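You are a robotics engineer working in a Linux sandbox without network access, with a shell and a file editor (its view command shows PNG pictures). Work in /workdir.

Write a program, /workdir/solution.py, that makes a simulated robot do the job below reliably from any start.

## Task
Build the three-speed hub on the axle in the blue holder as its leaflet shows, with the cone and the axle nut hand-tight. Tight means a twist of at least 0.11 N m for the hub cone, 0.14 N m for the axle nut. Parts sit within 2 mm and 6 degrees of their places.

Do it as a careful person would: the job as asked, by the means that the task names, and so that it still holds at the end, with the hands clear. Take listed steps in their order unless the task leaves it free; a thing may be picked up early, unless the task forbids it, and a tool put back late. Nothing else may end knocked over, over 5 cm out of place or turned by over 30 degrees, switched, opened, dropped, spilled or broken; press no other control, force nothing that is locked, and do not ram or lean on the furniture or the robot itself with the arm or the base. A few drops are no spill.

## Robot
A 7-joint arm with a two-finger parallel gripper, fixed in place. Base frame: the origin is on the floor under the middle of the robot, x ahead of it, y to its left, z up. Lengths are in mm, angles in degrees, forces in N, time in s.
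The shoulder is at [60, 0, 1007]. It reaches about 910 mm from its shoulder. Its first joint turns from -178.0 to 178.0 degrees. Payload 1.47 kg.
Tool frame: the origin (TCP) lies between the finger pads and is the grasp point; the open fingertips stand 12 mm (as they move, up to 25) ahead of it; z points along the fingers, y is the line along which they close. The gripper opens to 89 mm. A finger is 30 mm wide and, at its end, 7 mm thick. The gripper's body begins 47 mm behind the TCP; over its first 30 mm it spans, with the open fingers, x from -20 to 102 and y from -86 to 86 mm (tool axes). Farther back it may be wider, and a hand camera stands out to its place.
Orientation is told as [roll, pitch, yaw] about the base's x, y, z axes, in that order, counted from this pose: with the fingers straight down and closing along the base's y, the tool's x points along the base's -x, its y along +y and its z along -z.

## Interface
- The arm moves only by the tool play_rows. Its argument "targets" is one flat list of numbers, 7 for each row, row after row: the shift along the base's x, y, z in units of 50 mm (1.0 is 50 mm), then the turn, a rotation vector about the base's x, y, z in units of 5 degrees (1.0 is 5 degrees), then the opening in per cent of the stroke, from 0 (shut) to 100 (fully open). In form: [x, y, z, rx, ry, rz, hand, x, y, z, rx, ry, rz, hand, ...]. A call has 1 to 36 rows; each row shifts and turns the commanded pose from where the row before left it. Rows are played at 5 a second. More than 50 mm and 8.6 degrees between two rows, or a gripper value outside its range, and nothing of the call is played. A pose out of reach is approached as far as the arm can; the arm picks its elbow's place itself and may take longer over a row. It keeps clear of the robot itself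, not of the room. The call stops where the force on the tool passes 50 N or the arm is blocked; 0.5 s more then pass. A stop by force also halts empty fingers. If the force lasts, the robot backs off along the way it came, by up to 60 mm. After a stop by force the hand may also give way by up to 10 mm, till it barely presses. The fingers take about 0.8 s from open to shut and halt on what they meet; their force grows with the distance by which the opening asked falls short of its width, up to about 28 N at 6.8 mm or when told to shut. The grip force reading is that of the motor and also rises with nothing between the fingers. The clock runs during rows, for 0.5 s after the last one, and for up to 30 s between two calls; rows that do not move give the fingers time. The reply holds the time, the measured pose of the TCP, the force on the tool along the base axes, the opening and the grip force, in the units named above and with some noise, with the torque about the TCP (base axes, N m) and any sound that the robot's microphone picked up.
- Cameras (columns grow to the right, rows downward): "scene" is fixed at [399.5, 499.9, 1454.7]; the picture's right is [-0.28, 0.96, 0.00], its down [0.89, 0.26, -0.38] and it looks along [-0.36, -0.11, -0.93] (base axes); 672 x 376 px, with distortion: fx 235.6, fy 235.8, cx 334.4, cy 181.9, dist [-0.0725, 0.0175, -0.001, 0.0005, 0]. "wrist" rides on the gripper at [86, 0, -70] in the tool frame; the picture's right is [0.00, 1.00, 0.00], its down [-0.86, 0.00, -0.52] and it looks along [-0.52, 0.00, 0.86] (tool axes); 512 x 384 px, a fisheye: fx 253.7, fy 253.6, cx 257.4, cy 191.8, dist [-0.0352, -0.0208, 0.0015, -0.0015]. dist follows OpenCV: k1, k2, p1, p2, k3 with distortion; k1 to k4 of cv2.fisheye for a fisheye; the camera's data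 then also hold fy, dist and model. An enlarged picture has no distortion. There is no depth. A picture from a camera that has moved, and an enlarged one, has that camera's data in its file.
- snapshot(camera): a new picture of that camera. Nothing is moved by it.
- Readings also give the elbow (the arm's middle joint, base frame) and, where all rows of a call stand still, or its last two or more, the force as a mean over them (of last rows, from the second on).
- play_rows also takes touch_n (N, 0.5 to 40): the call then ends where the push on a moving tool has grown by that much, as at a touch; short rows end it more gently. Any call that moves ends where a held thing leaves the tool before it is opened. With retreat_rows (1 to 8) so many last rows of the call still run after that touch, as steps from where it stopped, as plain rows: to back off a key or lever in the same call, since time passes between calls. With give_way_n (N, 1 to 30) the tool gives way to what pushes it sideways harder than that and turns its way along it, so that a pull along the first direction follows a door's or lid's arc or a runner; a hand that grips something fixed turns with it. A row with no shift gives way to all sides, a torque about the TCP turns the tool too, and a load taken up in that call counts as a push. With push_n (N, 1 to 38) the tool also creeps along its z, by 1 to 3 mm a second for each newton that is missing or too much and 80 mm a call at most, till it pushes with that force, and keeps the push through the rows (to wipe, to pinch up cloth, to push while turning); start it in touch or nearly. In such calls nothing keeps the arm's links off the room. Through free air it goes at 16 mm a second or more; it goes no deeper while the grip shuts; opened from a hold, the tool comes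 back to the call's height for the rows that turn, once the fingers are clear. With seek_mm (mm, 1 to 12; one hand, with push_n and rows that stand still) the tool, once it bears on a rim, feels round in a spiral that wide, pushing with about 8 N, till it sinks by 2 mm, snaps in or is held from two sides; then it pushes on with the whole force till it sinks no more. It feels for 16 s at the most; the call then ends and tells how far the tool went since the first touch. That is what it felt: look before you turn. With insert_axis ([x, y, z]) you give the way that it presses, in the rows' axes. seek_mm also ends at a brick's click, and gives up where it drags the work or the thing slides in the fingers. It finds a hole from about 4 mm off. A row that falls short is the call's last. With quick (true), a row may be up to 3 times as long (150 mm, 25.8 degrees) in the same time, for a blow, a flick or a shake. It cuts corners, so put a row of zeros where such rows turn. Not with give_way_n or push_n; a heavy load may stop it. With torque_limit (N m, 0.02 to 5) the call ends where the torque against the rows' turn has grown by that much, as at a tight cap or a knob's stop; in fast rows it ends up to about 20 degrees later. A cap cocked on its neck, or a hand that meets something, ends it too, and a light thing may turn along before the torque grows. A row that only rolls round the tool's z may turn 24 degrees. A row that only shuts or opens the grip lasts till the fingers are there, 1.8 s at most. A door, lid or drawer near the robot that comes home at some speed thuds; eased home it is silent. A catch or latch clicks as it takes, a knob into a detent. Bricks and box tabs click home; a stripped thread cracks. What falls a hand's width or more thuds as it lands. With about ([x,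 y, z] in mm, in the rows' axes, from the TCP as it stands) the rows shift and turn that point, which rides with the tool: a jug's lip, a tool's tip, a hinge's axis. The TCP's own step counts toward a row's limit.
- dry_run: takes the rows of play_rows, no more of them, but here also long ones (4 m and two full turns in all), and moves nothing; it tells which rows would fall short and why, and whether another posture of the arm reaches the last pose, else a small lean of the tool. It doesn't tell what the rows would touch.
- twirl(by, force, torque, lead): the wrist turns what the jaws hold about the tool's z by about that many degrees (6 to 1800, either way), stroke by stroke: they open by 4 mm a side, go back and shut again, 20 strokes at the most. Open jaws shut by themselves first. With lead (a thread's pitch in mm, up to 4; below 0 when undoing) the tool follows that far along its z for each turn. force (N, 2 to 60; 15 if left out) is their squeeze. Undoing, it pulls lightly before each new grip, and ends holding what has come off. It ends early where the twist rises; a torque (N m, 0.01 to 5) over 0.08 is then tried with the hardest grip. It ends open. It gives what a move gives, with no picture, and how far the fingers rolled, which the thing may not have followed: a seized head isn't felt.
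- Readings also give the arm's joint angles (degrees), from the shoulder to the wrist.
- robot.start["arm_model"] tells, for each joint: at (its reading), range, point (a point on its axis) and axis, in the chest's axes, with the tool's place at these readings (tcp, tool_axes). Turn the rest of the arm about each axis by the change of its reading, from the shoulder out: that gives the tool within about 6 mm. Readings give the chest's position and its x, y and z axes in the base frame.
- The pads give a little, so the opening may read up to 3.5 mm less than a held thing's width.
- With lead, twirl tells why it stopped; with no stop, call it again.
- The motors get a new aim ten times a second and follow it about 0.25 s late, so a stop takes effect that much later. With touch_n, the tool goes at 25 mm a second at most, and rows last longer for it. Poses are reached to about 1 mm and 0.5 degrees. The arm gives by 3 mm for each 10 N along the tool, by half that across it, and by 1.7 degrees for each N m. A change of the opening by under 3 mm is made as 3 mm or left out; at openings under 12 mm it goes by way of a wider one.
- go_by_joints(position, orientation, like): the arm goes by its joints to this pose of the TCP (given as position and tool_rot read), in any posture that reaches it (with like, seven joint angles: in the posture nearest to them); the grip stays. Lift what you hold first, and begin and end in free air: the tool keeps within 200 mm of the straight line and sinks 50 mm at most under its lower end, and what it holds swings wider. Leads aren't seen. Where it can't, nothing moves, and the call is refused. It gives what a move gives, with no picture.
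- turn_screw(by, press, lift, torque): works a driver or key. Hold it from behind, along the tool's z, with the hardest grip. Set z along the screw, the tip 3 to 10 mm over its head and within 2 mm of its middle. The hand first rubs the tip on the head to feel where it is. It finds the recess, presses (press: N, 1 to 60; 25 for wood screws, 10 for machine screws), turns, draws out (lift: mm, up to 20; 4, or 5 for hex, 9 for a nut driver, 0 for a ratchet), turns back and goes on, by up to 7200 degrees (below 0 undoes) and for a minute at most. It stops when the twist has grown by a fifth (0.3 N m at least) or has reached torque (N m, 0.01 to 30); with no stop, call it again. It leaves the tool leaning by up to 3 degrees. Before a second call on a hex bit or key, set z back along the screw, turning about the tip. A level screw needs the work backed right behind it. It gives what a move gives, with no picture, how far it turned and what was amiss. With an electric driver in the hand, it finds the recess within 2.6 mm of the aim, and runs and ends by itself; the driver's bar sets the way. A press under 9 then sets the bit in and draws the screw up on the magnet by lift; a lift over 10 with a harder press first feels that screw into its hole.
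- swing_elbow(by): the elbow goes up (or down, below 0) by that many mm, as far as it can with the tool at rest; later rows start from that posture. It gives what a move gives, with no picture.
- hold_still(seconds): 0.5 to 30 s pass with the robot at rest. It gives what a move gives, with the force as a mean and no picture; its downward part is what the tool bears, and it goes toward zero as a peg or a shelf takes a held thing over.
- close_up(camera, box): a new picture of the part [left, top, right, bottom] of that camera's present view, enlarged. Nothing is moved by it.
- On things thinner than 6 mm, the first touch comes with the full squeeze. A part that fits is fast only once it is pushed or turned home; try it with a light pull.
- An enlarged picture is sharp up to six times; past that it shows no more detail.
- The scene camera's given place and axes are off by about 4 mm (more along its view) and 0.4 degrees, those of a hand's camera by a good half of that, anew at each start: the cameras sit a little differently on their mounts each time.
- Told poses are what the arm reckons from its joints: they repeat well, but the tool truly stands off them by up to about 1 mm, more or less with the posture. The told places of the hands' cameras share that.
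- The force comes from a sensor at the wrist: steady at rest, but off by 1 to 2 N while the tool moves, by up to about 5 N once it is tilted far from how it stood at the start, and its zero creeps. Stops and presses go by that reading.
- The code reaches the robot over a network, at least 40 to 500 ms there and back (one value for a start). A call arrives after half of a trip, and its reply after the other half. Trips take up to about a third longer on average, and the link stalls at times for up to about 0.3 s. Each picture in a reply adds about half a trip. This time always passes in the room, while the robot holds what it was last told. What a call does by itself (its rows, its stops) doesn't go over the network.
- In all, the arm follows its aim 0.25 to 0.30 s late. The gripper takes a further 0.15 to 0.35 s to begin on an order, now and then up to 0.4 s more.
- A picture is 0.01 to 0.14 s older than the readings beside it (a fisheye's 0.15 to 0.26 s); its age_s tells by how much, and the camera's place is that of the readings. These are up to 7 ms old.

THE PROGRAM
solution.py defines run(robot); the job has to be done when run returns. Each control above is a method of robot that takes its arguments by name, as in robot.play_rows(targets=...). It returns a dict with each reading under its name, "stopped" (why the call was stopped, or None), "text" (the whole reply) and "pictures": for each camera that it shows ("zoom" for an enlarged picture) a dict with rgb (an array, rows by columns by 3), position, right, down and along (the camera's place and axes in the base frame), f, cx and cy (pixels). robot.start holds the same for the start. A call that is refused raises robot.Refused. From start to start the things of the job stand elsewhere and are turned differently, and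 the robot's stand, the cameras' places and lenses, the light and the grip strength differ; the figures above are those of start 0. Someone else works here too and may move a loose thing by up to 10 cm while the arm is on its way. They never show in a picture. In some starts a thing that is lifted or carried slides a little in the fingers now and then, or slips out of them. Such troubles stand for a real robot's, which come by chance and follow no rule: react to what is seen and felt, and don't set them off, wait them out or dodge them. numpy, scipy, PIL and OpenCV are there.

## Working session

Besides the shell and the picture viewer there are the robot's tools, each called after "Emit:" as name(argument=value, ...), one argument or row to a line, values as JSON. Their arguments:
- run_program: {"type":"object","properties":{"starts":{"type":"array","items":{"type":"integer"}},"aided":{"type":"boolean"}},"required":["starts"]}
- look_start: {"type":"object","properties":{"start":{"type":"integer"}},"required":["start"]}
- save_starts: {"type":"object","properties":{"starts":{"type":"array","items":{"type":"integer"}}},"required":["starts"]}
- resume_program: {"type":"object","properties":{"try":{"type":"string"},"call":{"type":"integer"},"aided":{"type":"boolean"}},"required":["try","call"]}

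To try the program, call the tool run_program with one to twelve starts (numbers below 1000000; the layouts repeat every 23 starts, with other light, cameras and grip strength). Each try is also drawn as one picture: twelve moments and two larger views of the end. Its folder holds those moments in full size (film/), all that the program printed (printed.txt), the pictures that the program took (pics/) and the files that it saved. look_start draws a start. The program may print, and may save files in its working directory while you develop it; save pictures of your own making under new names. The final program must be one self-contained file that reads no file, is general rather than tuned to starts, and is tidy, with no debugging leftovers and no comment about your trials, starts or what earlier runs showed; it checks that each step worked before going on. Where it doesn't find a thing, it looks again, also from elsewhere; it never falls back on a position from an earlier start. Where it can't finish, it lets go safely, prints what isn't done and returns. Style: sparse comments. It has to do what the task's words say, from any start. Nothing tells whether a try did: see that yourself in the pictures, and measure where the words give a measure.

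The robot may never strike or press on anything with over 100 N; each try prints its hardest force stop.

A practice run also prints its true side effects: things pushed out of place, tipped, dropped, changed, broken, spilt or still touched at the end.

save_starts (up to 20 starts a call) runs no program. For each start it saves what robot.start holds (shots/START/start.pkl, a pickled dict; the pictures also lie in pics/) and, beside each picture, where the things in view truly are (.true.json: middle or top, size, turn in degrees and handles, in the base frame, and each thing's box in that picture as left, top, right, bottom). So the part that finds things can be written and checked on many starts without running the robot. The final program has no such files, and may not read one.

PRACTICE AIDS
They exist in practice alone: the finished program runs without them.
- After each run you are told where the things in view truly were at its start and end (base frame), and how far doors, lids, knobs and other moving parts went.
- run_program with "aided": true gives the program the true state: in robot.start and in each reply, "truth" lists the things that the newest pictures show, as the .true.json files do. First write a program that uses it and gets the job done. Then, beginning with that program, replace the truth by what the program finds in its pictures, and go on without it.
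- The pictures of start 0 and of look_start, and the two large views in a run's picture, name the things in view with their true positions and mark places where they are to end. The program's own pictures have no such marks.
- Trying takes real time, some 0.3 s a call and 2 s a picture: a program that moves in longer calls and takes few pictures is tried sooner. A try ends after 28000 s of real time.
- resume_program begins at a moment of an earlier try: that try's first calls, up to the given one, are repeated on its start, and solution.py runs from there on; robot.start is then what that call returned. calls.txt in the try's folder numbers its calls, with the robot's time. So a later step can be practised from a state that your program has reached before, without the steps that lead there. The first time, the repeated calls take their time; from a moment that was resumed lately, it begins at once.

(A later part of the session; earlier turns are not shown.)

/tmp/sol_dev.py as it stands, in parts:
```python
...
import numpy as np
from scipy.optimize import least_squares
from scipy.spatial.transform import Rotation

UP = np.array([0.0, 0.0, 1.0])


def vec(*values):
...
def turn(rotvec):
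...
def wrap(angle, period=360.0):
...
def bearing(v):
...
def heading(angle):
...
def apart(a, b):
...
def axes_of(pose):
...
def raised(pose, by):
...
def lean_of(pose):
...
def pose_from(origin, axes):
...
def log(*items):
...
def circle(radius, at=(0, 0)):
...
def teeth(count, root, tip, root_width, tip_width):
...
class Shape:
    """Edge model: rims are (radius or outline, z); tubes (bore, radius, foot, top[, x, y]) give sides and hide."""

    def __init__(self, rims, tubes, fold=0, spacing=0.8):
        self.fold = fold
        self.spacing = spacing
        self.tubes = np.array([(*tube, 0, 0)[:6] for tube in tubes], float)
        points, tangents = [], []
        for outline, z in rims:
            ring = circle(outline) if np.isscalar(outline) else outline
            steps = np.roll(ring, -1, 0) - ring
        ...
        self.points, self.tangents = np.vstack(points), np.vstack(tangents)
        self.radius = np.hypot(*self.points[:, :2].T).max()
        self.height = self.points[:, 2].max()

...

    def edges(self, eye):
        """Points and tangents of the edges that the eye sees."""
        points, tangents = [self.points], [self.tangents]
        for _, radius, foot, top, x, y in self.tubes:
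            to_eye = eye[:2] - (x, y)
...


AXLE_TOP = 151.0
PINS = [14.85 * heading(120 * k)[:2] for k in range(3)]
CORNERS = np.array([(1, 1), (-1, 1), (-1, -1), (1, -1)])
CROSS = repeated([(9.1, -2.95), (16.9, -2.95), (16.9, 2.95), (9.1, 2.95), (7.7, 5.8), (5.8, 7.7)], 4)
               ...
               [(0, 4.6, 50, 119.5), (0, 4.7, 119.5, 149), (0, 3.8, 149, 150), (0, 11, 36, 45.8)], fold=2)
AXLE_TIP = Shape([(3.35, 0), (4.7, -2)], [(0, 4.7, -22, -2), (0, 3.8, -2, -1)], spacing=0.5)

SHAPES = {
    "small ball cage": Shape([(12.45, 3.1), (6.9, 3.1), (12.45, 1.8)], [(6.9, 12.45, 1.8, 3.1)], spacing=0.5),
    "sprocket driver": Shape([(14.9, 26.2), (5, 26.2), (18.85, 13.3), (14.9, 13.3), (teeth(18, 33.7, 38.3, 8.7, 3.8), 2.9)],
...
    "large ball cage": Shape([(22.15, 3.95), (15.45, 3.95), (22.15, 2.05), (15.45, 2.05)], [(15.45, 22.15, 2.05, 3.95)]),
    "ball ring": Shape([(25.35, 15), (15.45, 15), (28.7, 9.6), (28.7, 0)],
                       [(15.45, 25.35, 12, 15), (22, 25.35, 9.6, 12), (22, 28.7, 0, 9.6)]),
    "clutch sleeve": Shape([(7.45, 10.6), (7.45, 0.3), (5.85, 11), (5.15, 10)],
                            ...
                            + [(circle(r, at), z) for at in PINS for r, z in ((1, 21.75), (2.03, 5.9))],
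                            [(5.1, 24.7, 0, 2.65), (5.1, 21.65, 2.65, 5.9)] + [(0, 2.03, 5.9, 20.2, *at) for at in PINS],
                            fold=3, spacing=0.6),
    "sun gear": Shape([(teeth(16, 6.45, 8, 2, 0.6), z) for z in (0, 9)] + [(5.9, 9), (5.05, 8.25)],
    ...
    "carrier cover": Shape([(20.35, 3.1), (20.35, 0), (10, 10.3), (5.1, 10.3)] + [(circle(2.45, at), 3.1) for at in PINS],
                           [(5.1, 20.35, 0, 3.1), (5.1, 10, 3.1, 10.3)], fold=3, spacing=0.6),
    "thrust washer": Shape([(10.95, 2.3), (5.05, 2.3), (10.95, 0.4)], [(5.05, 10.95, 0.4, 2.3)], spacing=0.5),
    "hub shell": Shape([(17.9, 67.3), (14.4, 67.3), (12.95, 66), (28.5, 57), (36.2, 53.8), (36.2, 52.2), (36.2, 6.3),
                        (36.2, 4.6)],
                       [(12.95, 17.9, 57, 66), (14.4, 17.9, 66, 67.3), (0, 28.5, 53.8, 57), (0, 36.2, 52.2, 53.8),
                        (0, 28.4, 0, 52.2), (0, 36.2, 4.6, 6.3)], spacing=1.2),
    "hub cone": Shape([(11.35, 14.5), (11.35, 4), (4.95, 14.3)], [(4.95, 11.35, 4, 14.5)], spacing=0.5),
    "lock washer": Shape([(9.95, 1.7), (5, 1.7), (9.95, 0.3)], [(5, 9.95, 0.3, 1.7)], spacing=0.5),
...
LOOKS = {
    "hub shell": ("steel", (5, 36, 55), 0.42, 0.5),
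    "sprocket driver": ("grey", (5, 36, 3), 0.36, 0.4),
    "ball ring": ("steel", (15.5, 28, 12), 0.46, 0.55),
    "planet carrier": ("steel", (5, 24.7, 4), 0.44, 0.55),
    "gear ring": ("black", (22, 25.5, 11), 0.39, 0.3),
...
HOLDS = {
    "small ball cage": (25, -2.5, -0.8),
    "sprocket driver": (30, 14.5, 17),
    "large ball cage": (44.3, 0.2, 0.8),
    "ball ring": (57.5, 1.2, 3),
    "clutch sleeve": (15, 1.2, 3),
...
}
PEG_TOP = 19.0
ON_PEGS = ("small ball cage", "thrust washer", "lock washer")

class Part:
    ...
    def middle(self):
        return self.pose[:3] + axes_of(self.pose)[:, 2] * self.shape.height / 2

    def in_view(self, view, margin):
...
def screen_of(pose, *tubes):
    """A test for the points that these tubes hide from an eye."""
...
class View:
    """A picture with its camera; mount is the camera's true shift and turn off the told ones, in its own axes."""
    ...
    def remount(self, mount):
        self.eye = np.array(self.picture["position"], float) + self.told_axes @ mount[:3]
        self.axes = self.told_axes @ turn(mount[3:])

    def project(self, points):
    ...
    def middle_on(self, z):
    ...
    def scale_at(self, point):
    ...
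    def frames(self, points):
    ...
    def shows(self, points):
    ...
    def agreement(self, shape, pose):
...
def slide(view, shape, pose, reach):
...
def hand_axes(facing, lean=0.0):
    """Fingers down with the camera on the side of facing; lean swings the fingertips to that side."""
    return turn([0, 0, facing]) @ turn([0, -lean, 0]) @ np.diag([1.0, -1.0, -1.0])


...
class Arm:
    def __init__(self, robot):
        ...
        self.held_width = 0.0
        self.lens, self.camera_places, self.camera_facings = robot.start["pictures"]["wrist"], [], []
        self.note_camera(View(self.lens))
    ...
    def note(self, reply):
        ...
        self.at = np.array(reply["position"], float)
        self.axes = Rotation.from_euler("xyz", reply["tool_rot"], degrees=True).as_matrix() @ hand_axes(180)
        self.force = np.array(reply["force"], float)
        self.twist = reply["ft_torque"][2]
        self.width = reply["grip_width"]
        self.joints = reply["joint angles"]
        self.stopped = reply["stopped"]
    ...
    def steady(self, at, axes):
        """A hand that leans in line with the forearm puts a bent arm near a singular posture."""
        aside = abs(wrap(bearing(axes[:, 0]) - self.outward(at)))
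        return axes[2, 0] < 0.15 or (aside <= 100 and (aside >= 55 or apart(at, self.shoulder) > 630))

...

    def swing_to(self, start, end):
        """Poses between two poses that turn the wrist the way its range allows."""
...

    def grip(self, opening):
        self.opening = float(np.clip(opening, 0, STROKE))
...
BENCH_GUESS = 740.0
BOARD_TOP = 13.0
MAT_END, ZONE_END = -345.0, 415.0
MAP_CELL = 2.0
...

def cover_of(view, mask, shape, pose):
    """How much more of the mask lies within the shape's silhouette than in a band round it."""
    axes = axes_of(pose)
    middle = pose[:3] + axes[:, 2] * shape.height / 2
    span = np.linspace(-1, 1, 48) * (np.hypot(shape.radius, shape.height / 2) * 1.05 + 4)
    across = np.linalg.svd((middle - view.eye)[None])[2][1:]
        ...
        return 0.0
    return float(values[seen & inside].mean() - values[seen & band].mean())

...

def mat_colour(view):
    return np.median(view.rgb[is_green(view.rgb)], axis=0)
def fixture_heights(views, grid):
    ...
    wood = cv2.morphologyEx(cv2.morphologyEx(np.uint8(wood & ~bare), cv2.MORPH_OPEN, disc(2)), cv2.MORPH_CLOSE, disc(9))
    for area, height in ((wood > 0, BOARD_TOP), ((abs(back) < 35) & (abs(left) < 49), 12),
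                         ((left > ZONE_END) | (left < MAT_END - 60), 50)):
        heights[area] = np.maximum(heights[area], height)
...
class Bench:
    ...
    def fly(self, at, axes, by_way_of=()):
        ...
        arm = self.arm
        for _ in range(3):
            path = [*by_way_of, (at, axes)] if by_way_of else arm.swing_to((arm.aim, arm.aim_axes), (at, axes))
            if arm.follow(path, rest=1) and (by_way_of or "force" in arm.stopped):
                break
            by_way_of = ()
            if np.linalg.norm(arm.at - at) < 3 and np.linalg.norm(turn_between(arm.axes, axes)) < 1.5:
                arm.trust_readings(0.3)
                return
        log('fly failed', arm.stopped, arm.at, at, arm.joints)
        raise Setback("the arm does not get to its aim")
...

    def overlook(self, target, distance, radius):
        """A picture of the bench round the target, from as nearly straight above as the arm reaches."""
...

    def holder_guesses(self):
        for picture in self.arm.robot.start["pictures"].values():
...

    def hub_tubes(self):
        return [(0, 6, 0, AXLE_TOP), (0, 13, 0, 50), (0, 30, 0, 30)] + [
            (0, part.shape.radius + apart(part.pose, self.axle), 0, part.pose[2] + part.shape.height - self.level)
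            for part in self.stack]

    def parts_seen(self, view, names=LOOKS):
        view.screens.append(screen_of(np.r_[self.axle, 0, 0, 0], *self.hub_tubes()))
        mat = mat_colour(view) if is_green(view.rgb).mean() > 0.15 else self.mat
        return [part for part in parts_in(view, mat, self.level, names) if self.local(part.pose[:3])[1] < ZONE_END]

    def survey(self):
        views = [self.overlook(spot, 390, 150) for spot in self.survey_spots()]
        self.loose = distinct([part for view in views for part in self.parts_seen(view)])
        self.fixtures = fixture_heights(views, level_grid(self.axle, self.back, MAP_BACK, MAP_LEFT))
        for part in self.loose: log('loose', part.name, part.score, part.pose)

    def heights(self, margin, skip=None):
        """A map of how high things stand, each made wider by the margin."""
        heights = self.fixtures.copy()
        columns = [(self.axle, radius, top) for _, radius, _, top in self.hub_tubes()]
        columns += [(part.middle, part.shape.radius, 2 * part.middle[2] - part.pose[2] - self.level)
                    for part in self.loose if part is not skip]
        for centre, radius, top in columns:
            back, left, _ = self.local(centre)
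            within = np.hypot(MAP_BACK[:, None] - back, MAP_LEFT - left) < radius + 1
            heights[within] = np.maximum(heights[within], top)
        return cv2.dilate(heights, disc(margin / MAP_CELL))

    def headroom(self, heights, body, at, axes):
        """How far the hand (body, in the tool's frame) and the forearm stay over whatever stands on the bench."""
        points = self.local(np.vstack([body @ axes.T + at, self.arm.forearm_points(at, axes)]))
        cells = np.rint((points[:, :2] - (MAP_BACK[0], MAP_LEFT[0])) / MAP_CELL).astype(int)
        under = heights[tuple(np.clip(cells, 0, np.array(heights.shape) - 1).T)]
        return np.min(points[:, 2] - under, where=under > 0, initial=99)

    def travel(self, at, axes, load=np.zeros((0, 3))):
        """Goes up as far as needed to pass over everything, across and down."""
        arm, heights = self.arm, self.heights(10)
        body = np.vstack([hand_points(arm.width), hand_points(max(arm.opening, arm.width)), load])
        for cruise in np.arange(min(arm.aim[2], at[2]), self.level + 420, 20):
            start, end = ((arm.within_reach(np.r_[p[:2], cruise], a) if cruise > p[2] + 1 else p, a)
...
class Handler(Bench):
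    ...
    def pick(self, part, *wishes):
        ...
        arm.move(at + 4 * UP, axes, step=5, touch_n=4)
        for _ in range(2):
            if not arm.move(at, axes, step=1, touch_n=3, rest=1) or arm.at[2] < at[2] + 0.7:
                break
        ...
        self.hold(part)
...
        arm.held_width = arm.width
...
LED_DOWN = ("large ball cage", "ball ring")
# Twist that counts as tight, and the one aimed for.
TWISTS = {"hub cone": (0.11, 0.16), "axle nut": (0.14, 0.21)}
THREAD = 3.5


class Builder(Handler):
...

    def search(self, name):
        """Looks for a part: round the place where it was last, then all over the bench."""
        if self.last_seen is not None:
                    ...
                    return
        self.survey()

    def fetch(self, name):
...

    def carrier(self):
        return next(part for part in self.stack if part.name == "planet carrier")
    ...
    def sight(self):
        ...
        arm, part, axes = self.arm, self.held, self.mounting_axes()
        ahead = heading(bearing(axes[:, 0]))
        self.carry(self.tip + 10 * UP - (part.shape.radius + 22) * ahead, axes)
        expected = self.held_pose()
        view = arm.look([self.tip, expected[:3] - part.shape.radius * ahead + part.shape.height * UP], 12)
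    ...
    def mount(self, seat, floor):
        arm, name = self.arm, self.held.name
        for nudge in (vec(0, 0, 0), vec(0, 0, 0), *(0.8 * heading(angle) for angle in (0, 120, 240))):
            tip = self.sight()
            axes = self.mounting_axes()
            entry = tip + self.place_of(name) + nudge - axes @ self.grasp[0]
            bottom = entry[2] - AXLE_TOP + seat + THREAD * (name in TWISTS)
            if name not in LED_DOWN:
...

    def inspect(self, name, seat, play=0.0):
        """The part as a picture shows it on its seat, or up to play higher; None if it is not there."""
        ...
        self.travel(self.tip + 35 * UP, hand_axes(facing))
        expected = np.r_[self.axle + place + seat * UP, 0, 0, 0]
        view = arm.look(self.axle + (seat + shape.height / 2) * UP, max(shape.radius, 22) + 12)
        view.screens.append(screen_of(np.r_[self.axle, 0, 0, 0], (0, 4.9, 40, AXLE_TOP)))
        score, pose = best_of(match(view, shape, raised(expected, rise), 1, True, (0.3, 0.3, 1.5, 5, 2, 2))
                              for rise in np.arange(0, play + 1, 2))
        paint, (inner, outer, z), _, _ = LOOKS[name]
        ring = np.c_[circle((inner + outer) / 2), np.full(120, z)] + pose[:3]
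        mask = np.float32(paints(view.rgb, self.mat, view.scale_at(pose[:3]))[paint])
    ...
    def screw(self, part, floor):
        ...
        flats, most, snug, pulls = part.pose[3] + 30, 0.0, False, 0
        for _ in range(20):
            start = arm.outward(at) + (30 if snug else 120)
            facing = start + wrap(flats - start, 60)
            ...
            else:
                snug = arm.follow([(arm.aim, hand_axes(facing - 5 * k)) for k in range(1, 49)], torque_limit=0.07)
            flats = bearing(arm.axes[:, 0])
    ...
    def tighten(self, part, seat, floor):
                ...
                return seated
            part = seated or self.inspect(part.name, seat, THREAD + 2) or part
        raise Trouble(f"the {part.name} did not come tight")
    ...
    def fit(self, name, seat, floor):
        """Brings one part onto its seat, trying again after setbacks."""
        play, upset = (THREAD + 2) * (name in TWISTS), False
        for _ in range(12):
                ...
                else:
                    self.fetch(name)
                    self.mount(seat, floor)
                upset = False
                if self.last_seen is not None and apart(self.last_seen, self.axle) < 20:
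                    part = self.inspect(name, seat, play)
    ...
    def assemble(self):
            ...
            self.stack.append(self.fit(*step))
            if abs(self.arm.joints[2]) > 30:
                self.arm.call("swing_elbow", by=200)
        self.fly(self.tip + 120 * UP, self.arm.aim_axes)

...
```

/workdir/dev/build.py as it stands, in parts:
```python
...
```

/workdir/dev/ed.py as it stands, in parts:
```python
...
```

```bash
cd /workdir/dev; python3 - <<'EOF'
from ed import *
sub('''    """Edge model: rims are (radius or outline, z); tubes (bore, radius, foot, top[, x, y]) give sides and hide."""

    def __init__(self, rims, tubes, fold=0, spacing=0.8):
        self.fold = fold
''','''    """Edge model: rims are (radius or outline, z); tubes (bore, radius, foot, top[, x, y]) give sides and hide.
    Rims in under show only from below; a shape without them is the same either way up."""

    def __init__(self, rims, tubes, fold=0, spacing=0.8, under=()):
        self.fold = fold
        self.reversible = not under
''')
sub("        for outline, z in rims:\n","        for outline, z in [*rims, *under]:\n")
sub("        self.radius = np.hypot(*self.points[:, :2].T).max()\n","        self.under = np.arange(len(self.points)) >= sum(map(len, points[:len(rims)]))\n        self.radius = np.hypot(*self.points[:, :2].T).max()\n")
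sub('''        points, tangents = [self.points], [self.tangents]
''','''        if self.reversible and eye[2] < self.height / 2:
            points, tangents = self.edges(eye @ OVER + self.height * UP)
            return points @ OVER + self.height * UP, tangents @ OVER
        facing = ~self.under | (eye[2] < self.points[:, 2])
        points, tangents = [self.points[facing]], [self.tangents[facing]]
''')
sub("UP = np.array([0.0, 0.0, 1.0])\n","UP = np.array([0.0, 0.0, 1.0])\nOVER = np.diag([1.0, -1.0, -1.0])\n")
sub("turn([0, -lean, 0]) @ np.diag([1.0, -1.0, -1.0])","turn([0, -lean, 0]) @ OVER")
sub('''    def edges(self, eye):''','''    def middle(self, pose):
        return pose[:3] + axes_of(pose)[:, 2] * self.height / 2

    def centred(self, middle, axes):
        return pose_from(middle - axes[:, 2] * self.height / 2, axes)

    def upturned(self, pose):
        return self.centred(self.middle(pose), axes_of(pose) @ OVER)

    def edges(self, eye):''')
sub("        return self.pose[:3] + axes_of(self.pose)[:, 2] * self.shape.height / 2\n",'''        return self.shape.middle(self.pose)

    @property
    def hull(self):
        """Points all over the part."""
        ends = [np.c_[circle(radius * share, at)[::5], np.full(24, z)]
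                for _, radius, foot, top, *at in self.shape.tubes for z in (foot, top) for share in (0.5, 1)]
        return np.vstack(ends + [self.shape.points[::5], np.zeros((1, 3))]) @ axes_of(self.pose).T + self.pose[:3]
''')
sub("    middle = pose[:3] + axes[:, 2] * shape.height / 2\n    span","    middle = shape.middle(pose)\n    span")
sub('''(teeth(18, 33.7, 38.3, 8.7, 3.8), 2.9)],
                             [(5, 14.9, 13.3, 26.2), (0, 18.85, 2.9, 13.3), (0, 36.5, 0.5, 2.9)], fold=18),''','''(SPROCKET, 2.9)],
                             [(5, 14.9, 13.3, 26.2), (0, 18.85, 2.9, 13.3), (0, 36.5, 0.5, 2.9)],
                             fold=18, under=[(SPROCKET, 0), (13, 0)]),''')
sub("CORNERS = np","SPROCKET = teeth(18, 33.7, 38.3, 8.7, 3.8)\nCORNERS = np")
sub("(22, 28.7, 0, 9.6)]),","(22, 28.7, 0, 9.6)],\n                       under=[(22.6, 0), (15.45, 9.6)]),")
sub("[(15.45, 25.35, 12, 15), (22, 25.35, 9.6, 12), (22, 28.7, 0, 9.6)]","[(15.45, 25.35, 9.6, 15), (22.6, 28.7, 0, 9.6)]")
sub('''for at in PINS],
                            fold=3, spacing=0.6),''','''for at in PINS],
                            fold=3, spacing=0.6, under=[(5.1, 0)]),''')
sub("(5.1, 10, 3.1, 10.3)], fold=3, spacing=0.6),","(5.1, 10, 3.1, 10.3)],\n                           fold=3, spacing=0.6, under=[(5.1, 0)] + [(circle(2.45, at), 0) for at in PINS]),")
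sub("(0, 36.2, 4.6, 6.3)], spacing=1.2),","(0, 36.2, 4.6, 6.3)], spacing=1.2, under=[(28.4, 0), (25.7, 0)]),")
sub('''[(4.95, 11.35, 4, 14.5)], spacing=0.5),''','''[(4.95, 11.35, 4, 14.5), (4.95, 6.4, 0, 4)],
                      spacing=0.5, under=[(6.4, 0), (5.1, 0), (6.4, 4)]),''')
sub("AXLE_TIP = Shape(","PIN_TIPS = Shape([(circle(1, at), 21.75) for at in PINS], [(0, 2.03, 14.5, 20.6, *at) for at in PINS],\n                 fold=3, spacing=0.25)\nAXLE_TIP = Shape(")
sub("PEG_TOP = 19.0\n",'''# Width and height of the rim by which a fallen part is held, where that is not the middle of its usual hold.
RIMS = {"sprocket driver": (76, 1.5), "ball ring": (57.5, 4.8), "planet carrier": (49.5, 1.3),
        "carrier cover": (40.7, 1.5), "hub shell": (72.4, 29), "hub cone": (22.7, 9.2)}
PEG_TOP = 19.0
''')
sub('''def cover_of(view, mask, shape, pose):
    """How much more of the mask lies within the shape's silhouette than in a band round it."""''','''def cover_of(view, mask, shape, pose, spill=1.0):
    """Share of the shape's silhouette that the mask covers, less its share of a band round it."""''')
sub("- values[seen & band].mean())","- spill * values[seen & band].mean())")
sub("def mat_colour(view):",'''def blob_middles(views, masks, radius, grid, count=3):
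    """The points of the grid at which all views show a blob of that size."""
    r = np.hypot(*np.mgrid[-13:14, -13:14])
    kernel = (r < 8) / (r < 8).sum() - (abs(r - 11.5) < 2) / (abs(r - 11.5) < 2).sum()
    votes = []
    for view, mask in zip(views, masks):
        shrink = 8 / (radius * view.scale_at(grid.mean(0)))
        small = cv2.resize(np.float32(mask), None, fx=shrink, fy=shrink, interpolation=cv2.INTER_AREA)
        pixels = (view.project(grid) + 0.5) * shrink - 0.5
        blobs = cv2.filter2D(small, -1, kernel, borderType=cv2.BORDER_CONSTANT)
        votes.append(map_coordinates(blobs, pixels.T[::-1], order=1) * view.frames(grid))
    votes, middles = np.mean(votes, 0) + np.min(votes, 0), []
    while len(middles) < count and votes.max() > 0.25:
        middles.append(grid[votes.argmax()])
        votes[np.linalg.norm((grid - middles[-1]) * (1, 1, 0.4), axis=1) < 1.3 * radius] = 0
    return middles


def fill_blob(views, masks, shape, middle, axes, may_tilt=True):
    """Moves the shape until its silhouettes match the masks."""
    def cover(middle, axes):
        return sum(cover_of(view, mask, shape, shape.centred(middle, axes)) for view, mask in zip(views, masks))

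    best = cover(middle, axes)
    for step in (2, 2, 1, 0.5):
        for way in np.vstack([np.eye(6), -np.eye(6)]) * step * vec(1, 1, 2, 5 * may_tilt, 5 * may_tilt, 0):
            while way.any():
                trial = middle + way[:3], axes @ turn(way[3:])
                score = cover(*trial)
                if score <= best:
                    break
                best, (middle, axes) = score, trial
    return middle, axes


def fit_freely(views, shape, middle, axes):
    """Fits the edges of a shape that may lie any way round; gives their agreement and the pose."""
    def sharpness(trial):
        return sum(slide(view, shape, shape.centred(middle, trial), 1.5)[0] for view in views)

    axes = max((axes @ axes_of(spin) for spin in yaw_trials(shape, np.zeros(6))), key=sharpness)

    def place(numbers):
        return [shape.centred(numbers[:3], axes @ turn(numbers[3:]))] * len(views)

    numbers = adjust([(view, shape) for view in views], np.r_[middle, 0, 0, 0], (3, 3, 3, 10, 10, 5 * (shape.fold > 0)),
                     place, (1.2, 1, 0.7, 0.7, 0.5, 0.35, 0.25, 0.25))
    pose = place(numbers)[0]
    return np.mean([view.agreement(shape, pose) for view in views]), pose


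def attitudes(views, masks, shape, middle):
    """Likely ways in which the shape lies in the blob, as (middle, axes)."""
    def cover(axes):
        return sum(cover_of(view, mask, shape, shape.centred(middle, axes)) for view, mask in zip(views, masks))

    for base in (np.eye(3), OVER)[:1 if shape.reversible else 2]:
        yield fill_blob(views, masks, shape, middle, base, False)
        for tilts, every in (((15, 30, 50), 30), ((90,), 20)):
            trials = [turn(tilt * heading(way)) @ base for tilt in tilts for way in range(0, 360, every)]
            best = max(trials[:9] if 90 in tilts else trials, key=cover)
            yield fill_blob(views, masks, shape, middle, best)


def find_fallen(views, masks, shape, grid):
    """The best pose, any way round, of the shape with its middle among these points; None if it is not there."""
    starts = [start for middle in blob_middles(views, masks, shape.radius, grid)
              for start in attitudes(views, masks, shape, middle)]
    centre, reach = grid.mean(0), np.ptp(grid[:, 0]) / 2
    levels = [slide(views[0], shape, vec(*centre[:2], z, 0, 0, 0), reach)[1] for z in np.unique(grid[:, 2])]
    level = max(levels, key=lambda pose: sum(slide(view, shape, pose, 2)[0] for view in views))
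    fits = []
    for start in starts + [(shape.middle(level), np.eye(3))]:
        edges, pose = fit_freely(views, shape, *start)
        cover, colour = (np.mean([cover_of(view, mask, shape, pose, spill) for view, mask in zip(views, masks)])
                         for spill in (1, 0))
        log('  fallen', edges, cover, colour, pose)
        if edges + cover / 2 > 0.62 or (edges > 0.42 and colour > 0.5):
            fits.append((edges + cover / 2, pose))
    return best_of(fits)[1] if fits else None


def mat_colour(view):''')
sub("from scipy.optimize","from scipy.ndimage import map_coordinates\nfrom scipy.optimize")
sub('''    for area, height in ((wood > 0, BOARD_TOP), ((abs(back) < 35) & (abs(left) < 49), 12),
                         ((left > ZONE_END) | (left < MAT_END - 60), 50)):''','''    others = cv2.dilate(cv2.morphologyEx(np.uint8(~bare & (left > ZONE_END)), cv2.MORPH_OPEN, disc(2)), disc(2))
    for area, height in (((wood > 0) & (back > MAT_FRONT) & (left > MAT_END + 20), BOARD_TOP), (others > 0, OTHERS_TOP),
                         ((abs(back) < 35) & (abs(left) < 49), 12), (left < MAT_END - 60, OTHERS_TOP)):''')
sub("BOARD_TOP = 13.0\nMAT_END, ZONE_END = -345.0, 415.0","BOARD_TOP, OTHERS_TOP = 13.0, 50.0\nMAT_FRONT, MAT_END, ZONE_END = -230.0, -345.0, 415.0")

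between("    def overlook(","    def holder_guesses",'''    def overlook(self, target, distance, radius, least_slant=0, aside=0):
        """A picture of the bench round the target, from as nearly straight above as the arm reaches."""
        arm, facing = self.arm, self.arm.outward(target)
        for distance in range(distance, 450, 25):
            for slant in range(least_slant, 60, 3):
                axes = hand_axes(facing, 16 + slant)
                eye = target + turn([0, 0, facing]) @ turn([0, -slant, 0]) @ vec(0, aside, 1) * distance
                if arm.stretch(eye - axes @ CAMERA, axes) < arm.span - 15:
                    break
            if self.fixtures is None or self.headroom(self.heights(10), hand_points(60), eye - axes @ CAMERA, axes) > 12:
                break
        (self.fly if self.fixtures is None else self.travel)(eye - axes @ CAMERA, axes)
        view = arm.look(target, radius)
        if self.axle is not None:
            view.screens.append(screen_of(np.r_[self.axle, 0, 0, 0], *self.hub_tubes()))
        return view

''')
between("    def hub_tubes(","    def headroom(",'''    def hub_tubes(self):
        return [(0, 5, 0, AXLE_TOP), (0, 12, 0, 46), (0, 30, 0, 30)] + [
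            (0, part.shape.radius + apart(part.pose, self.axle), 0, part.pose[2] + part.shape.height - self.level)
            for part in self.stack]

    def cells(self, points):
        cells = np.rint((self.local(points)[..., :2] - (MAP_BACK[0], MAP_LEFT[0])) / MAP_CELL).astype(int)
        return tuple(np.moveaxis(np.clip(cells, 0, (len(MAP_BACK) - 1, len(MAP_LEFT) - 1)), -1, 0))

    def round_about(self, centre, radius):
        back, left, _ = self.local(centre)
        return np.hypot(MAP_BACK[:, None] - back, MAP_LEFT - left) < radius

    def mat_in(self, view):
        return mat_colour(view) if is_green(view.rgb).mean() > 0.15 else self.mat

    def paint_of(self, name, view):
        return paints(view.rgb, self.mat_in(view), view.scale_at(view.middle_on(self.level)))[LOOKS[name][0]]

    def survey(self, names):
        """Maps the bench and finds these parts; a look-alike among the other job's things is taken only at need."""
        views = [self.overlook(spot, 390, 150) for spot in self.survey_spots()]
        self.fixtures = fixture_heights(views, level_grid(self.axle, self.back, MAP_BACK, MAP_LEFT))
        found = distinct([part for view in views for part in parts_in(view, self.mat_in(view), self.level)])
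        for part in sorted(found, key=lambda part: self.local(part.middle)[1] > ZONE_END):
            if sum(other.name == part.name for other in self.loose) < names.count(part.name):
                self.loose.append(part)
                self.fixtures[self.round_about(part.middle, part.shape.radius + 10) & (self.fixtures == OTHERS_TOP)] = 0
        for part in self.loose: log('loose', part.name, part.score, part.pose)

    def examine(self, name, spot, reach):
        """Looks closely for the part about a spot, upright or fallen."""
        shape, views = SHAPES[name], []
        for aside in (0.35, -0.35):
            views.append(self.overlook(spot, 180, shape.radius + reach + 8, -12, aside))
            standing = np.r_[spot[:2], self.level, 0, 0, 0]
            score, pose = match(views[0], shape, standing, 8)
            if score > 0.5 and (shape.reversible or match(views[0], shape, shape.upturned(standing), 8)[0] < score - 0.1):
                return Part(name, pose, score)
        span = np.arange(-reach, reach + 1, 2.0)
        floor = level_grid(vec(*spot[:2], self.level), 0, span, span).reshape(-1, 3)
        tops = self.heights(shape.radius)[self.cells(floor)] + max(shape.radius, shape.height / 2) + 3
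        grid = np.vstack([floor[tops > z] + z * UP for z in np.arange(1, tops.max(), 3)])
        pose = find_fallen(views, [self.paint_of(name, view) for view in views], shape, grid)
        if pose is None:
            return None
        if shape.reversible and lean_of(pose) > 90:
            pose = shape.upturned(pose)
        if lean_of(pose) < 4:
            pose = np.r_[shape.middle(pose) - shape.height / 2 * UP, pose[3], 0, 0]
        lowest = Part(name, pose).hull[:, 2].min() - self.level
        return Part(name, raised(pose, -lowest * (lowest < 2)))

    def search(self, name, near):
        """Looks for one more such part: round the place where it was last, on the hub, then all over the bench."""
        tried, (_, (inner, outer, z), _, _) = [], LOOKS[name]
        centre = self.axle if near is None else np.r_[near[:2], self.level]
        sweeps = [] if near is None else [(centre, 260, 75, -12), (centre, 370, 150, -6)]
        sweeps += [(spot, 390, 150, 0) for spot in sorted(self.survey_spots(), key=lambda spot: apart(spot, centre))]
        sweeps += [(self.at(-40, left), 370, 240, 0) for left in (-290, -100, 100, 300, 490)]
        for count, sweep in enumerate(sweeps):
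            view = self.overlook(*sweep)
            mask = self.paint_of(name, view)
            spots = [part.middle for part in parts_in(view, self.mat_in(view), self.level, [name])]
            spots += [*ring_spots(view, mask, inner, outer, self.level + z, 8)]
            for spot in spots:
                known = [(part.middle, part.shape.radius - outer / 2) for part in self.loose] + tried
                if (self.fixtures[self.cells(spot)] < 30 and view.shows(spot[None])[0] and all(
                        np.linalg.norm(view.project(spot) - view.project(at)) > (max(size, 0) + 8) * view.scale_at(at)
                        for at, size in known)):
                    tried.append((spot, outer))
                    part = self.examine(name, spot, 16)
                    log('examine', spot, part and part.pose)
                    if part and all(apart(part.middle, other.middle) > 4 for other in self.loose if other.name == name):
                        return part
            if count == 1 and apart(centre, self.axle) < 130:
                part = self.examine(name, self.axle + 75 * UP, 50)
                log('examine hub', part and part.pose)
                if part and all(np.linalg.norm(part.middle - other.middle) > 4 for other in self.stack):
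                    return part
        return None

    def heights(self, margin, skip=None):
        """A map of how high things stand, each made wider by the margin."""
        heights = self.fixtures.copy()
        columns = [(self.axle, radius, top) for _, radius, _, top in self.hub_tubes()]
        columns += [(part.middle, part.shape.radius, part.hull[:, 2].max() - self.level)
                    for part in self.loose if part is not skip]
        for centre, radius, top in columns:
            within = self.round_about(centre, radius + 1.5)
            heights[within] = np.maximum(heights[within], top)
        if skip:
            heights[heights < skip.hull[:, 2].min() - self.level + 2] = 0
        return cv2.dilate(heights, disc(margin / MAP_CELL))

''')
between("        points = self.local(np.vstack([body @ axes.T + at","    def travel(",'''        points = np.vstack([body @ axes.T + at, self.arm.forearm_points(at, axes)])
        under = heights[self.cells(points)]
        return np.min(points[:, 2] - self.level - under, where=under > 0, initial=99)

''')
sub("    def travel(self, at, axes, load=np.zeros((0, 3))):","    def travel(self, at, axes):")
sub("hand_points(max(arm.opening, arm.width)), load])","hand_points(arm.opening)])")
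sub('''            by_way_of = ()
''','''            by_way_of = ()
            arm.trust_readings(0.3)
''')
sub('''                arm.trust_readings(0.3)
                return
''','''                return
            arm.trust_readings(1)
''')
sub('''        aside = abs(wrap(bearing(axes[:, 0]) - self.outward(at)))
        return axes[2, 0] < 0.15 or''','''        aside = abs(wrap(bearing(axes[:, 2]) - self.outward(at)))
        return abs(axes[2, 0]) < 0.15 or''')
between("    def swing_to(","    def grip(",'''    def swing_to(self, start, end, count=1):
        """Poses between two poses that turn the wrist the way its range allows, and mostly while it leans little."""
        (at, axes), (end_at, end_axes) = start, end
        facing, end_facing = bearing(axes[:, 1]) + 90, bearing(end_axes[:, 1]) + 90
        lean, end_lean = np.degrees(np.arcsin([axes[2, 0], end_axes[2, 0]]))
        rough = (wrap(self.outward(end_at) - self.outward(at))
                 + self.wrist_angle(at, axes) - self.wrist_angle(end_at, end_axes))
        swing = rough + wrap(end_facing - facing - rough)
        early = np.clip((abs(end_lean) - abs(lean)) / 40, -1, 1)
        pace = np.hypot(swing * (1 + abs(early)), end_lean - lean)
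        count = int(max(count, np.linalg.norm(end_at - at) // 30 + 1, pace // 7.5 + 1))
        return [(at + (end_at - at) * k, hand_axes(facing + swing * k * (1 + early * (1 - k)), lean + (end_lean - lean) * k))
                for k in np.arange(1, count) / count] + [end]

''')
EOF
cat > src/80_hand.py <<'EOF'
# ---- Handling ----

ANY_LEAN = range(-36, 61, 6)


def grip_width(part):
    return (RIMS if lean_of(part.pose) > 45 and part.name in RIMS else HOLDS)[part.name][0]


def grasp_pose(part, facing, lean, level):
    """The hand's pose that takes a standing part low by its usual hold, and a fallen one by its rim."""
    width, (_, corner, edge), axes = grip_width(part), HOLDS[part.name], hand_axes(facing, lean)
    low_corner = vec(-np.copysign(15, lean), 0, tip_reach(width))
    if lean_of(part.pose) < 1:
        if corner < 0 and abs(part.pose[2] - level - PEG_TOP) > 2.5:
            corner, edge = 0.2, 0.5
        ahead = np.copysign(min(15, (edge - corner) / np.tan(np.radians(abs(lean)) + 1e-6)), lean)
        return part.pose[:3] + corner * UP - ahead * heading(facing) - axes @ low_corner, axes
    height = part.shape.height / 2
    if part.name in RIMS:
        height = RIMS[part.name][1] if lean_of(part.pose) > 45 else edge + 2
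    point = part.pose[:3] + axes_of(part.pose)[:, 2] * height
    sine, cosine, spare = abs(axes[2, 0]), -axes[2, 2], point[2] - part.hull[:, 2].min() - 0.7
    deep = min(6, spare / (sine + cosine))
    inset = min(15, (min(spare, 10) - deep * cosine) / (sine + 1e-9)) if lean else 15
    return point - axes @ (low_corner + vec(np.copysign(inset, lean), 0, -deep)), axes


def upright_lean(axis):
    """The hand's lean at which a held part with this axis, in the tool's frame, stands upright."""
    return np.degrees(np.arctan2(axis[0], -axis[2]))


class Handler(Bench):
    """Picks parts up, carries them and puts them down."""

    def __init__(self, robot):
        super().__init__(robot)
        self.held = None
        self.grasp = None
        self.last_seen = None

    def hold(self, part):
        self.held = part
        self.grasp = (part.pose[:3] - self.arm.at) @ self.arm.axes, self.arm.axes.T @ axes_of(part.pose)

    def held_pose(self):
        return pose_from(self.arm.at + self.arm.axes @ self.grasp[0], self.arm.axes @ self.grasp[1])

    def load(self):
        return Part(self.held.name, pose_from(*self.grasp)).hull

    def release(self, by=6):
        self.arm.held_width, self.held = 0.0, None
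        self.arm.grip(self.arm.width + by)

    def route(self, start, end, radius, leaning):
        """A curve between two places that keeps over free mat; gives its points for shares of the way."""
        def curve(bend):
            return lambda k: (1 - k) ** 2 * start + 2 * k * (1 - k) * bend + k ** 2 * end

        def cost(way):
            points = way(np.linspace(0, 1, 60)[:, None])
            steps = np.hypot(*np.diff(points, axis=0)[:, :2].T)
            out = np.hypot(*(points - self.arm.shoulder)[:, :2].T)
            astray = (out > max(out[0], out[-1], 680) + 1) | (out < min(out[0], out[-1], 650 if leaning else 380) - 15)
            return steps @ (1 + 6 * clutter[self.cells(points)] + 50 * (astray | (self.local(points)[:, 0] < -200)))[1:]

        clutter, along = self.heights(radius + 8) > 0, bearing(end - start)
        return min((curve(start + share * (end - start) + aside * heading(along + 90))
                    for share in (0.5, 0.15, 0.85) for aside in range(-300, 301, 30)), key=cost)

    def carry(self, at, axes):
        """Takes the held part low over free mat, where a fall would be short, and lifts it only where it has to."""
        arm, load, heights = self.arm, self.load(), self.heights(10)
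        body, middle = np.vstack([hand_points(arm.width), load]), load.mean(0)
        start, end = arm.aim + arm.aim_axes @ middle, at + axes @ middle
        aloft = min(start[2], end[2]) > self.tip[2]
        way = self.route(start, end, self.held.shape.radius, max(abs(arm.axes[2, 0]), abs(axes[2, 0])) > 0.15)
        length = sum(apart(way(k), way(k + 0.1)) for k in np.arange(10) / 10)
        turns = [arm.aim_axes] + [pose[1] for pose in arm.swing_to((arm.aim, arm.aim_axes), (at, axes), length // 24 + 1)]
        path = []
        for k, turned in zip(np.linspace(0, 1, len(turns)), turns):
            place = (start + k * (end - start) if aloft else way(k)) - turned @ middle
            place[2] = place[2] if aloft else self.level + 12 - (body @ turned[2]).min()
            path.append(place + max(0, 8 - self.headroom(heights, body, place, turned)) * UP)
        levels = maximum_filter1d([place[2] for place in path], 3)
        self.fly(at, axes, [(np.r_[place[:2], z], turned) for place, z, turned in zip(path, levels, turns)])

    def roomiest(self, options, width, skip=None):
        """Of (cost, position, axes) options, the pose of the hand that is cheap and has room about it."""
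        arm, body, bare = self.arm, hand_points(width), self.heights(0, skip)
        maps = [(cv2.dilate(bare, disc(margin / MAP_CELL)), cost)
                for margin, cost in ((14, 0), (8, 30), (4, 90), (2, 200), (0, 400))]
        best, least = None, np.inf
        for cost, at, axes in sorted(options, key=lambda option: option[0]):
            if cost < least and arm.reaches(at, axes, 8) and arm.reaches(at + 40 * UP, axes, 8) and arm.steady(at, axes):
                cost += next((cramp for heights, cramp in maps if self.headroom(heights, body, at, axes) > 1.5), np.inf)
                cost += 2 * max(0, arm.stretch(at, axes) - arm.span + 25)
                if cost < least:
                    best, least = (at, axes), cost
        return best

    def plan_grasp(self, part, leans, least_aside=0):
        """The hand's pose for taking the part; for a fallen one, such that the wrist can best turn it upright."""
        outward, own = self.arm.outward(part.pose), axes_of(part.pose)
        facings = outward + np.arange(-150, 151, 10)
        if 12 < lean_of(part.pose) < 168:
            facings = bearing(own[:, 2]) + vec(0, 180)
        if part.name == "sliding clutch" or (part.name == "axle nut" and len(facings) > 2):
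            facings = bearing(own[:, 0]) + 90 + np.arange(0, 360, 360 / part.shape.fold)
        options = []
        for facing in facings[abs(wrap(facings - outward)) >= least_aside]:
            for lean in leans:
                at, axes = grasp_pose(part, facing, lean, self.level)
                left = min(abs(wrap(upright_lean(side * own[:, 2] @ axes) - 11))
                           for side in (1, -1)[:1 + part.shape.reversible]) - 47
                options.append((abs(wrap(facing - outward)) + 4 * abs(lean) + 10 * max(0, left - 10), at, axes))
        return self.roomiest(options, min(grip_width(part) + 9, STROKE), part)

    def pick(self, part, *wishes):
        arm, width, standing = self.arm, grip_width(part), lean_of(part.pose) < 1
        arm.opening = min(width + 24, STROKE)
        at, axes = self.plan_grasp(part, *wishes)
        self.travel(at + 40 * UP, axes)
        self.loose.remove(part)
        self.last_seen = part.middle
        score, part.pose = match(arm.look(part.middle, part.shape.radius + 12), part.shape, part.pose,
                                 6 if standing else 2, standing)
        log('near', part.name, score, part.pose, np.int32(arm.joints))
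        plan = score > (0.36 if standing else 0.2) and self.plan_grasp(part, *wishes)
        if not plan:
            raise Setback("the part is not where it was")
        at, axes = plan
        arm.opening = min(width + 9, STROKE)
        self.travel(at + 25 * UP, axes)
        arm.move(at + 4 * UP, axes, step=5, touch_n=4)
        for _ in range(3):
            if not arm.move(at, axes, step=1, touch_n=3, rest=1) or arm.at[2] < at[2] + 0.7:
                break
        if arm.at[2] > at[2] + 2:
            raise Setback("the fingers met something beside the part")
        log('down', arm.at - at, arm.stopped and arm.stopped[:17], arm.force)
        arm.grip(width - 9)
        if not -2 < arm.width - width < (2 if standing else 3.5):
            raise Setback("the fingers did not close on the part")
        part.score, part.pose = match(arm.look(part.middle, part.shape.radius + 8), part.shape, part.pose, 4, False)
        self.hold(part)
        log('shut', arm.width, arm.reply['grip_force'], arm.force, part.score, self.grasp[0], 't', arm.reply['time'])
        if part.name in ON_PEGS and abs(part.pose[2] - self.level - PEG_TOP) < 2.5:
            self.fixtures[self.round_about(part.middle, 5)] = PEG_TOP + 5
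        arm.held_width = arm.width
        arm.shift(14 * UP, step=7)
        if apart(part.middle, self.axle) < part.shape.radius + 10:
            arm.shift(max(0, self.tip[2] - part.hull[:, 2].min()) * UP, step=3, touch_n=8)

    def set_down(self):
        """Puts the held part on free mat, as nearly upright as the hand can lean; what lean is left, it falls."""
        arm, part, load, axis = self.arm, self.held, self.load(), self.grasp[1][:, 2]
        wanted = min((upright_lean(side * axis) for side in (1, -1)[:1 + part.shape.reversible]),
                     key=lambda lean: abs(wrap(lean - 11)))
        lean = 11 + np.clip(wrap(wanted - 11), -47, 47 + part.shape.radius / 3)
        solid = np.vstack([load, hand_points(arm.width)])
        room = MAP_CELL * cv2.distanceTransform(np.uint8(self.heights(0) == 0), cv2.DIST_L2, 3) - part.shape.radius
        options = []
        for i, j in np.argwhere(room[::8, ::8] > 15) * 8:
            spot = self.at(MAP_BACK[i], MAP_LEFT[j])
            if MAP_BACK[i] > -190 and MAT_END + 50 < MAP_LEFT[j] < ZONE_END and 380 < apart(spot, arm.shoulder) < 690:
                for aside in range(-90, 91, 30):
                    axes = hand_axes(arm.outward(spot) + aside, lean)
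                    at = np.r_[(spot - axes @ load.mean(0))[:2], self.level - (solid @ axes[2]).min()]
                    cost = 0.2 * apart(spot, arm.at) + 0.5 * abs(aside) + 3 * max(0, 50 - room[i, j])
                    cost += 0.6 * abs(arm.wrist_angle(at, axes) - arm.wrist_angle(arm.at, arm.axes))
                    options.append((cost + max(0, 150 - apart(spot, self.axle)), at, axes))
        plan = self.roomiest(options, min(arm.width + 10, STROKE))
        if not plan:
            raise Trouble(f"there is no room to put the {part.name} down")
        at, axes = plan
        self.carry(at + 14 * UP, axes)
        arm.move(at - UP, step=1.2, touch_n=3)
        log('set down', at, wanted, lean, arm.at - at, np.int32(arm.joints))
        part.pose = self.held_pose()
        self.release(10)
        self.last_seen = part.middle
        if lean_of(part.pose) < 5:
            part.pose, self.last_seen = np.r_[part.pose[:2], self.level, part.pose[3], 0, 0], None
            self.loose.insert(0, part)
        arm.shift(max(40, np.ptp(load @ axes[2])) * UP, step=10)

    def fetch(self, name, *wishes):
        """Gets the part into the hand, upright and with the wished grasp; one that lies badly is put down anew first."""
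        for _ in range(6):
            if self.last_seen is not None or not any(part.name == name for part in self.loose):
                found, self.last_seen = self.search(name, self.last_seen), None
                self.loose[:0] = [found] if found else []
            part = next((part for part in self.loose if part.name == name), None)
            if not part:
                raise Trouble(f"the {name} was not found")
            if lean_of(part.pose) < 1 and self.plan_grasp(part, *wishes):
                return self.pick(part, *wishes)
            if not self.plan_grasp(part, ANY_LEAN):
                raise Trouble(f"the hand cannot get at the {name}")
            self.pick(part, ANY_LEAN)
            self.set_down()
        raise Trouble(f"the {name} cannot be stood upright within reach")


EOF
python3 - <<'EOF'
from ed import *
sub("import map_coordinates","import map_coordinates, maximum_filter1d")
between("    def search(self, name):\n","    def carrier(","")
sub('''# Twist that counts as tight, and the one aimed for.
TWISTS = {"hub cone": (0.11, 0.16), "axle nut": (0.14, 0.21)}
THREAD = 3.5
''','''# Twist that counts as tight and the one aimed for; how far over its seat the thread stops the part.
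TWISTS = {"hub cone": (0.11, 0.16), "axle nut": (0.14, 0.2)}
THREADS = {"hub cone": 3.5, "axle nut": 7.2}
''')
sub("seat + THREAD * (name in TWISTS)","seat + THREADS.get(name, 0)")
sub("seat, THREAD + 2)","seat, THREADS[part.name])")
sub("(THREAD + 2) * (name in TWISTS), False","THREADS.get(name, 0), False")
between("        ahead = heading(bearing(axes[:, 0]))\n        self.carry","        expected = self.held_pose()",'''        ahead, clutter = heading(bearing(axes[:, 0])), self.heights(0) > 0
        options = []
        for aside in range(-45, 46, 15):
            foot = self.tip + 12 * UP - (part.shape.radius + 50) * (turn([0, 0, aside]) @ ahead)
            at = foot - axes @ self.grasp[0]
            unfit = not (arm.reaches(at, axes) and arm.steady(at, axes))
            options.append((clutter[self.round_about(foot, part.shape.radius + 15)].mean() + abs(aside) / 500 + unfit, at))
        self.carry(min(options, key=lambda option: option[0])[1], axes)
''')
sub("self.fetch(name)\n","self.fetch(name, *(([38], 60) if name in LED_DOWN else ([0],)))\n")
sub("if self.last_seen is not None and apart(self.last_seen, self.axle) < 20:","if self.last_seen is not None and apart(self.last_seen, self.axle) < 45:")
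between("        expected = np.r_[self.axle + place + seat * UP, 0, 0, 0]\n","        score, pose = best_of(match(view, shape, raised(expected, rise)",'''        view = arm.look(self.axle + (seat + shape.height / 2) * UP, max(shape.radius, 22) + 12)
        view.screens.append(screen_of(np.r_[self.axle, 0, 0, 0], (0, 4.9, 40, AXLE_TOP)))
        if name in ("sun gear", "planet gear", "gear ring"):
            self.follow_pins(view)
        expected = np.r_[self.axle + self.place_of(name) + seat * UP, 0, 0, 0]
''')
sub("    def inspect(self",'''    def follow_pins(self, view):
        carrier = self.carrier()
        trials = [slide(view, PIN_TIPS, np.r_[carrier.pose[:3], carrier.pose[3] + spin, 0, 0], 0.5)
                  for spin in range(-60, 60, 2)]
        pose = max(trials, key=lambda trial: trial[0] + 0.12 * (abs(trial[1][3] - carrier.pose[3]) < 5))[1]
        carrier.pose[3] = refine([view], PIN_TIPS, pose, (0.3, 0.3, 0, 5, 0, 0))[1][3]

    def inspect(self''')
sub('''            if abs(self.arm.joints[2]) > 30:
                self.arm.call("swing_elbow", by=200)
''','''            if abs(self.arm.joints[2]) > 45:
                self.fly(self.arm.within_reach(self.tip + 110 * UP, self.arm.aim_axes), self.arm.aim_axes)
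                self.square_up(self.arm.outward(self.axle))
''')
sub("        self.fly(self.tip + 120 * UP, self.arm.aim_axes)","        self.fly(self.arm.within_reach(self.tip + 150 * UP, self.arm.aim_axes), self.arm.aim_axes)")
sub("        self.survey()\n","        self.survey([step[0] for step in STEPS])\n")
sub("        for _ in range(20):\n","        for _ in range(int(THREADS[part.name] * 1.3) + 7):\n")
sub('''        for _ in range(3):
            twist = self.screw''','''        for _ in range(2):
            twist = self.screw''')
sub("        for nudge in (vec(0, 0, 0), vec(0, 0, 0), *(0.8 * heading(angle) for angle in (0, 120, 240))):","        for nudge in (0, 0, 0.8, -0.8):")
sub("entry = tip + self.place_of(name) + nudge - axes","entry = tip + self.place_of(name) + nudge * heading(bearing(axes[:, 0])) - axes")
EOF
cat > mock.py <<'EOF'
"""Offline smoke test: ideal arm, perception stubbed. python3 mock.py RUN [odd]"""
from lib import *
import sol_dev as S, os
os.chdir('/tmp')
r=sys.argv[1]; n=int(rundir(r).split('start')[-1]); st=pickle.load(open(f'/workdir/shots/{n%23}/start.pkl','rb')); Z=zooms(r)
class R:
    class Refused(Exception): pass
    def __init__(s):
        s.start=st; s.at=np.array(st['position'],float); s.ax=hand_axes(180); s.w=88.; s.t=0; s.calls=0; s.tw=0; s.b=None; s.low=99
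        v=View(st['pictures']['wrist']); s.cp=(v.eye-s.at)@s.ax; s.cf=s.ax.T@v.axes; s.pic=load(Z[8])
    def rep(s,stop=None):
        s.calls+=1
        return {'position':s.at.tolist(),'tool_rot':Rotation.from_matrix(s.ax@hand_axes(180).T).as_euler('xyz',degrees=True),'force':[0,0,0],'ft_torque':[0,0,s.tw],'grip_width':s.w,'grip_force':0,'joint angles':[0]*7,'stopped':stop,'time':s.t}
    def play_rows(s,targets,**o):
        rows=np.reshape(targets,(-1,7)); assert len(rows)<=36 and np.isfinite(rows).all()
        for x in rows:
            assert np.linalg.norm(x[:3])<=1 and np.linalg.norm(x[3:6])<=1.72
            s.at=s.at+50*x[:3]; s.ax=turn(5*x[3:6])@s.ax; s.t+=.2; w=x[6]*.888
            if s.b and not s.b.arm.reaches(s.at,s.ax,0): print('unreachable',s.name,s.at,s.b.arm.stretch(s.at,s.ax),s.b.arm.wrist_angle(s.at,s.ax))
        s.t+=.7; s.w=max(w,s.pw) if w<s.pw-8 else w; s.tw=(s.tw+.03)*(w<s.pw-8)
        return s.rep('torque' if 'torque_limit' in o else None)
    def close_up(s,camera,box):
        A=s.ax@s.cf; return {'pictures':{'zoom':dict(s.pic,position=s.at+s.ax@s.cp,right=A[:,0],down=A[:,1],along=A[:,2])}}
    def snapshot(s,camera): return st
rb=R(); rb.pw=0; b=Builder(rb); s,a=state(r); P=lambda p: p and Part(p[0],np.array(p[1]),p[2])
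b.__dict__.update(s); b.fixtures=np.float32(b.fixtures); b.loose=[P(p) for p in b.loose]; b.stack=[]; rb.b=b; rb.name=''
real=S.match; S.match=lambda v,sh,p,*a:(0.7,np.array(p,float)); S.checkpoint=lambda b:0
pk=Handler.pick
def pick(self,part,*w): rb.pw=grip_width(part); rb.name=part.name; return pk(self,part,*w)
Handler.pick=pick
S.paints0=S.paints; S.paints=lambda *a:{k:np.ones_like(v) for k,v in S.paints0(*a).items()}
if len(sys.argv)>2:
    rng=np.random.default_rng(int(sys.argv[2]))
    for p in b.loose:
        if p.name in ON_PEGS or p.name in('large ball cage','hub shell'): continue
        p.pose=p.shape.centred(p.middle,turn((rng.choice([90,180]) if p.name=='hub cone' else 180 if not p.shape.reversible else 90 if p.shape.radius<12 else 20)*heading(rng.uniform(0,360)))); p.pose=raised(p.pose,b.level-p.hull[:,2].min())
    sd=Handler.set_down
    def set_down(self):
        rb.part=self.held; t=lean_of(self.held.pose); l=np.degrees(np.arcsin(self.arm.axes[2,0])); sd(self); print(' ',rb.part.name,'tilt %.0f -> %.0f lean %.0f -> %.0f'%(t,lean_of(rb.part.pose),l,np.degrees(np.arcsin(self.arm.axes[2,0]))))
    def search(self,name,near):
        p=rb.part; t=lean_of(p.pose); t=min(t,180-t) if p.shape.reversible else t
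        t2=0 if t<(78 if p.shape.radius>12 else 35 if name=='hub cone' else 55) else 90 if p.shape.radius<12 and t<115 else 180
        p.pose=p.shape.centred(p.middle,turn(t2*heading(bearing(p.pose[4:])))); p.pose=raised(p.pose,b.level-p.hull[:,2].min()); return p
    Handler.set_down=set_down; Handler.search=search
t0=time.time(); b.assemble(); print('ok',rb.calls,'calls',round(rb.t),'s sim',round(time.time()-t0),'s cpu')
EOF
python3 mock.py 027_start2 2>&1 | tail -8;  python3 mock.py 027_start6 1 2>&1 | tail -30
```

```text
    tip = self.sight()
  File "/tmp/sol_dev.py", line 1438, in sight
    arm, part, axes = self.arm, self.held, self.mounting_axes()
                                           ~~~~~~~~~~~~~~~~~~^^
  File "/tmp/sol_dev.py", line 1426, in mounting_axes
    name, lean = self.held.name, self.upright_lean()
                                 ^^^^^^^^^^^^^^^^^
AttributeError: 'Builder' object has no attribute 'upright_lean'
unreachable small ball cage [ 393.1   32.  1157.3] 473.93326063976787 -174.47850678025497
unreachable small ball cage [ 391.16   53.75 1137.52] 457.8591239292441 -163.37257519255496
Traceback (most recent call last):
  File "/workdir/dev/mock.py", line 45, in <module>
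    t0=time.time(); b.assemble(); print('ok',rb.calls,'calls',round(rb.t),'s sim',round(time.time()-t0),'s cpu')
                    ~~~~~~~~~~^^
  File "/tmp/sol_dev.py", line 1636, in assemble
    self.stack.append(self.fit(*step))
                      ~~~~~~~~^^^^^^^
  File "/tmp/sol_dev.py", line 1614, in fit
    self.mount(seat, floor)
    ~~~~~~~~~~^^^^^^^^^^^^^
  File "/tmp/sol_dev.py", line 1487, in mount
    tip = self.sight()
  File "/tmp/sol_dev.py", line 1438, in sight
    arm, part, axes = self.arm, self.held, self.mounting_axes()
                                           ~~~~~~~~~~~~~~~~~~^^
  File "/tmp/sol_dev.py", line 1426, in mounting_axes
    name, lean = self.held.name, self.upright_lean()
                                 ^^^^^^^^^^^^^^^^^
AttributeError: 'Builder' object has no attribute 'upright_lean'
```

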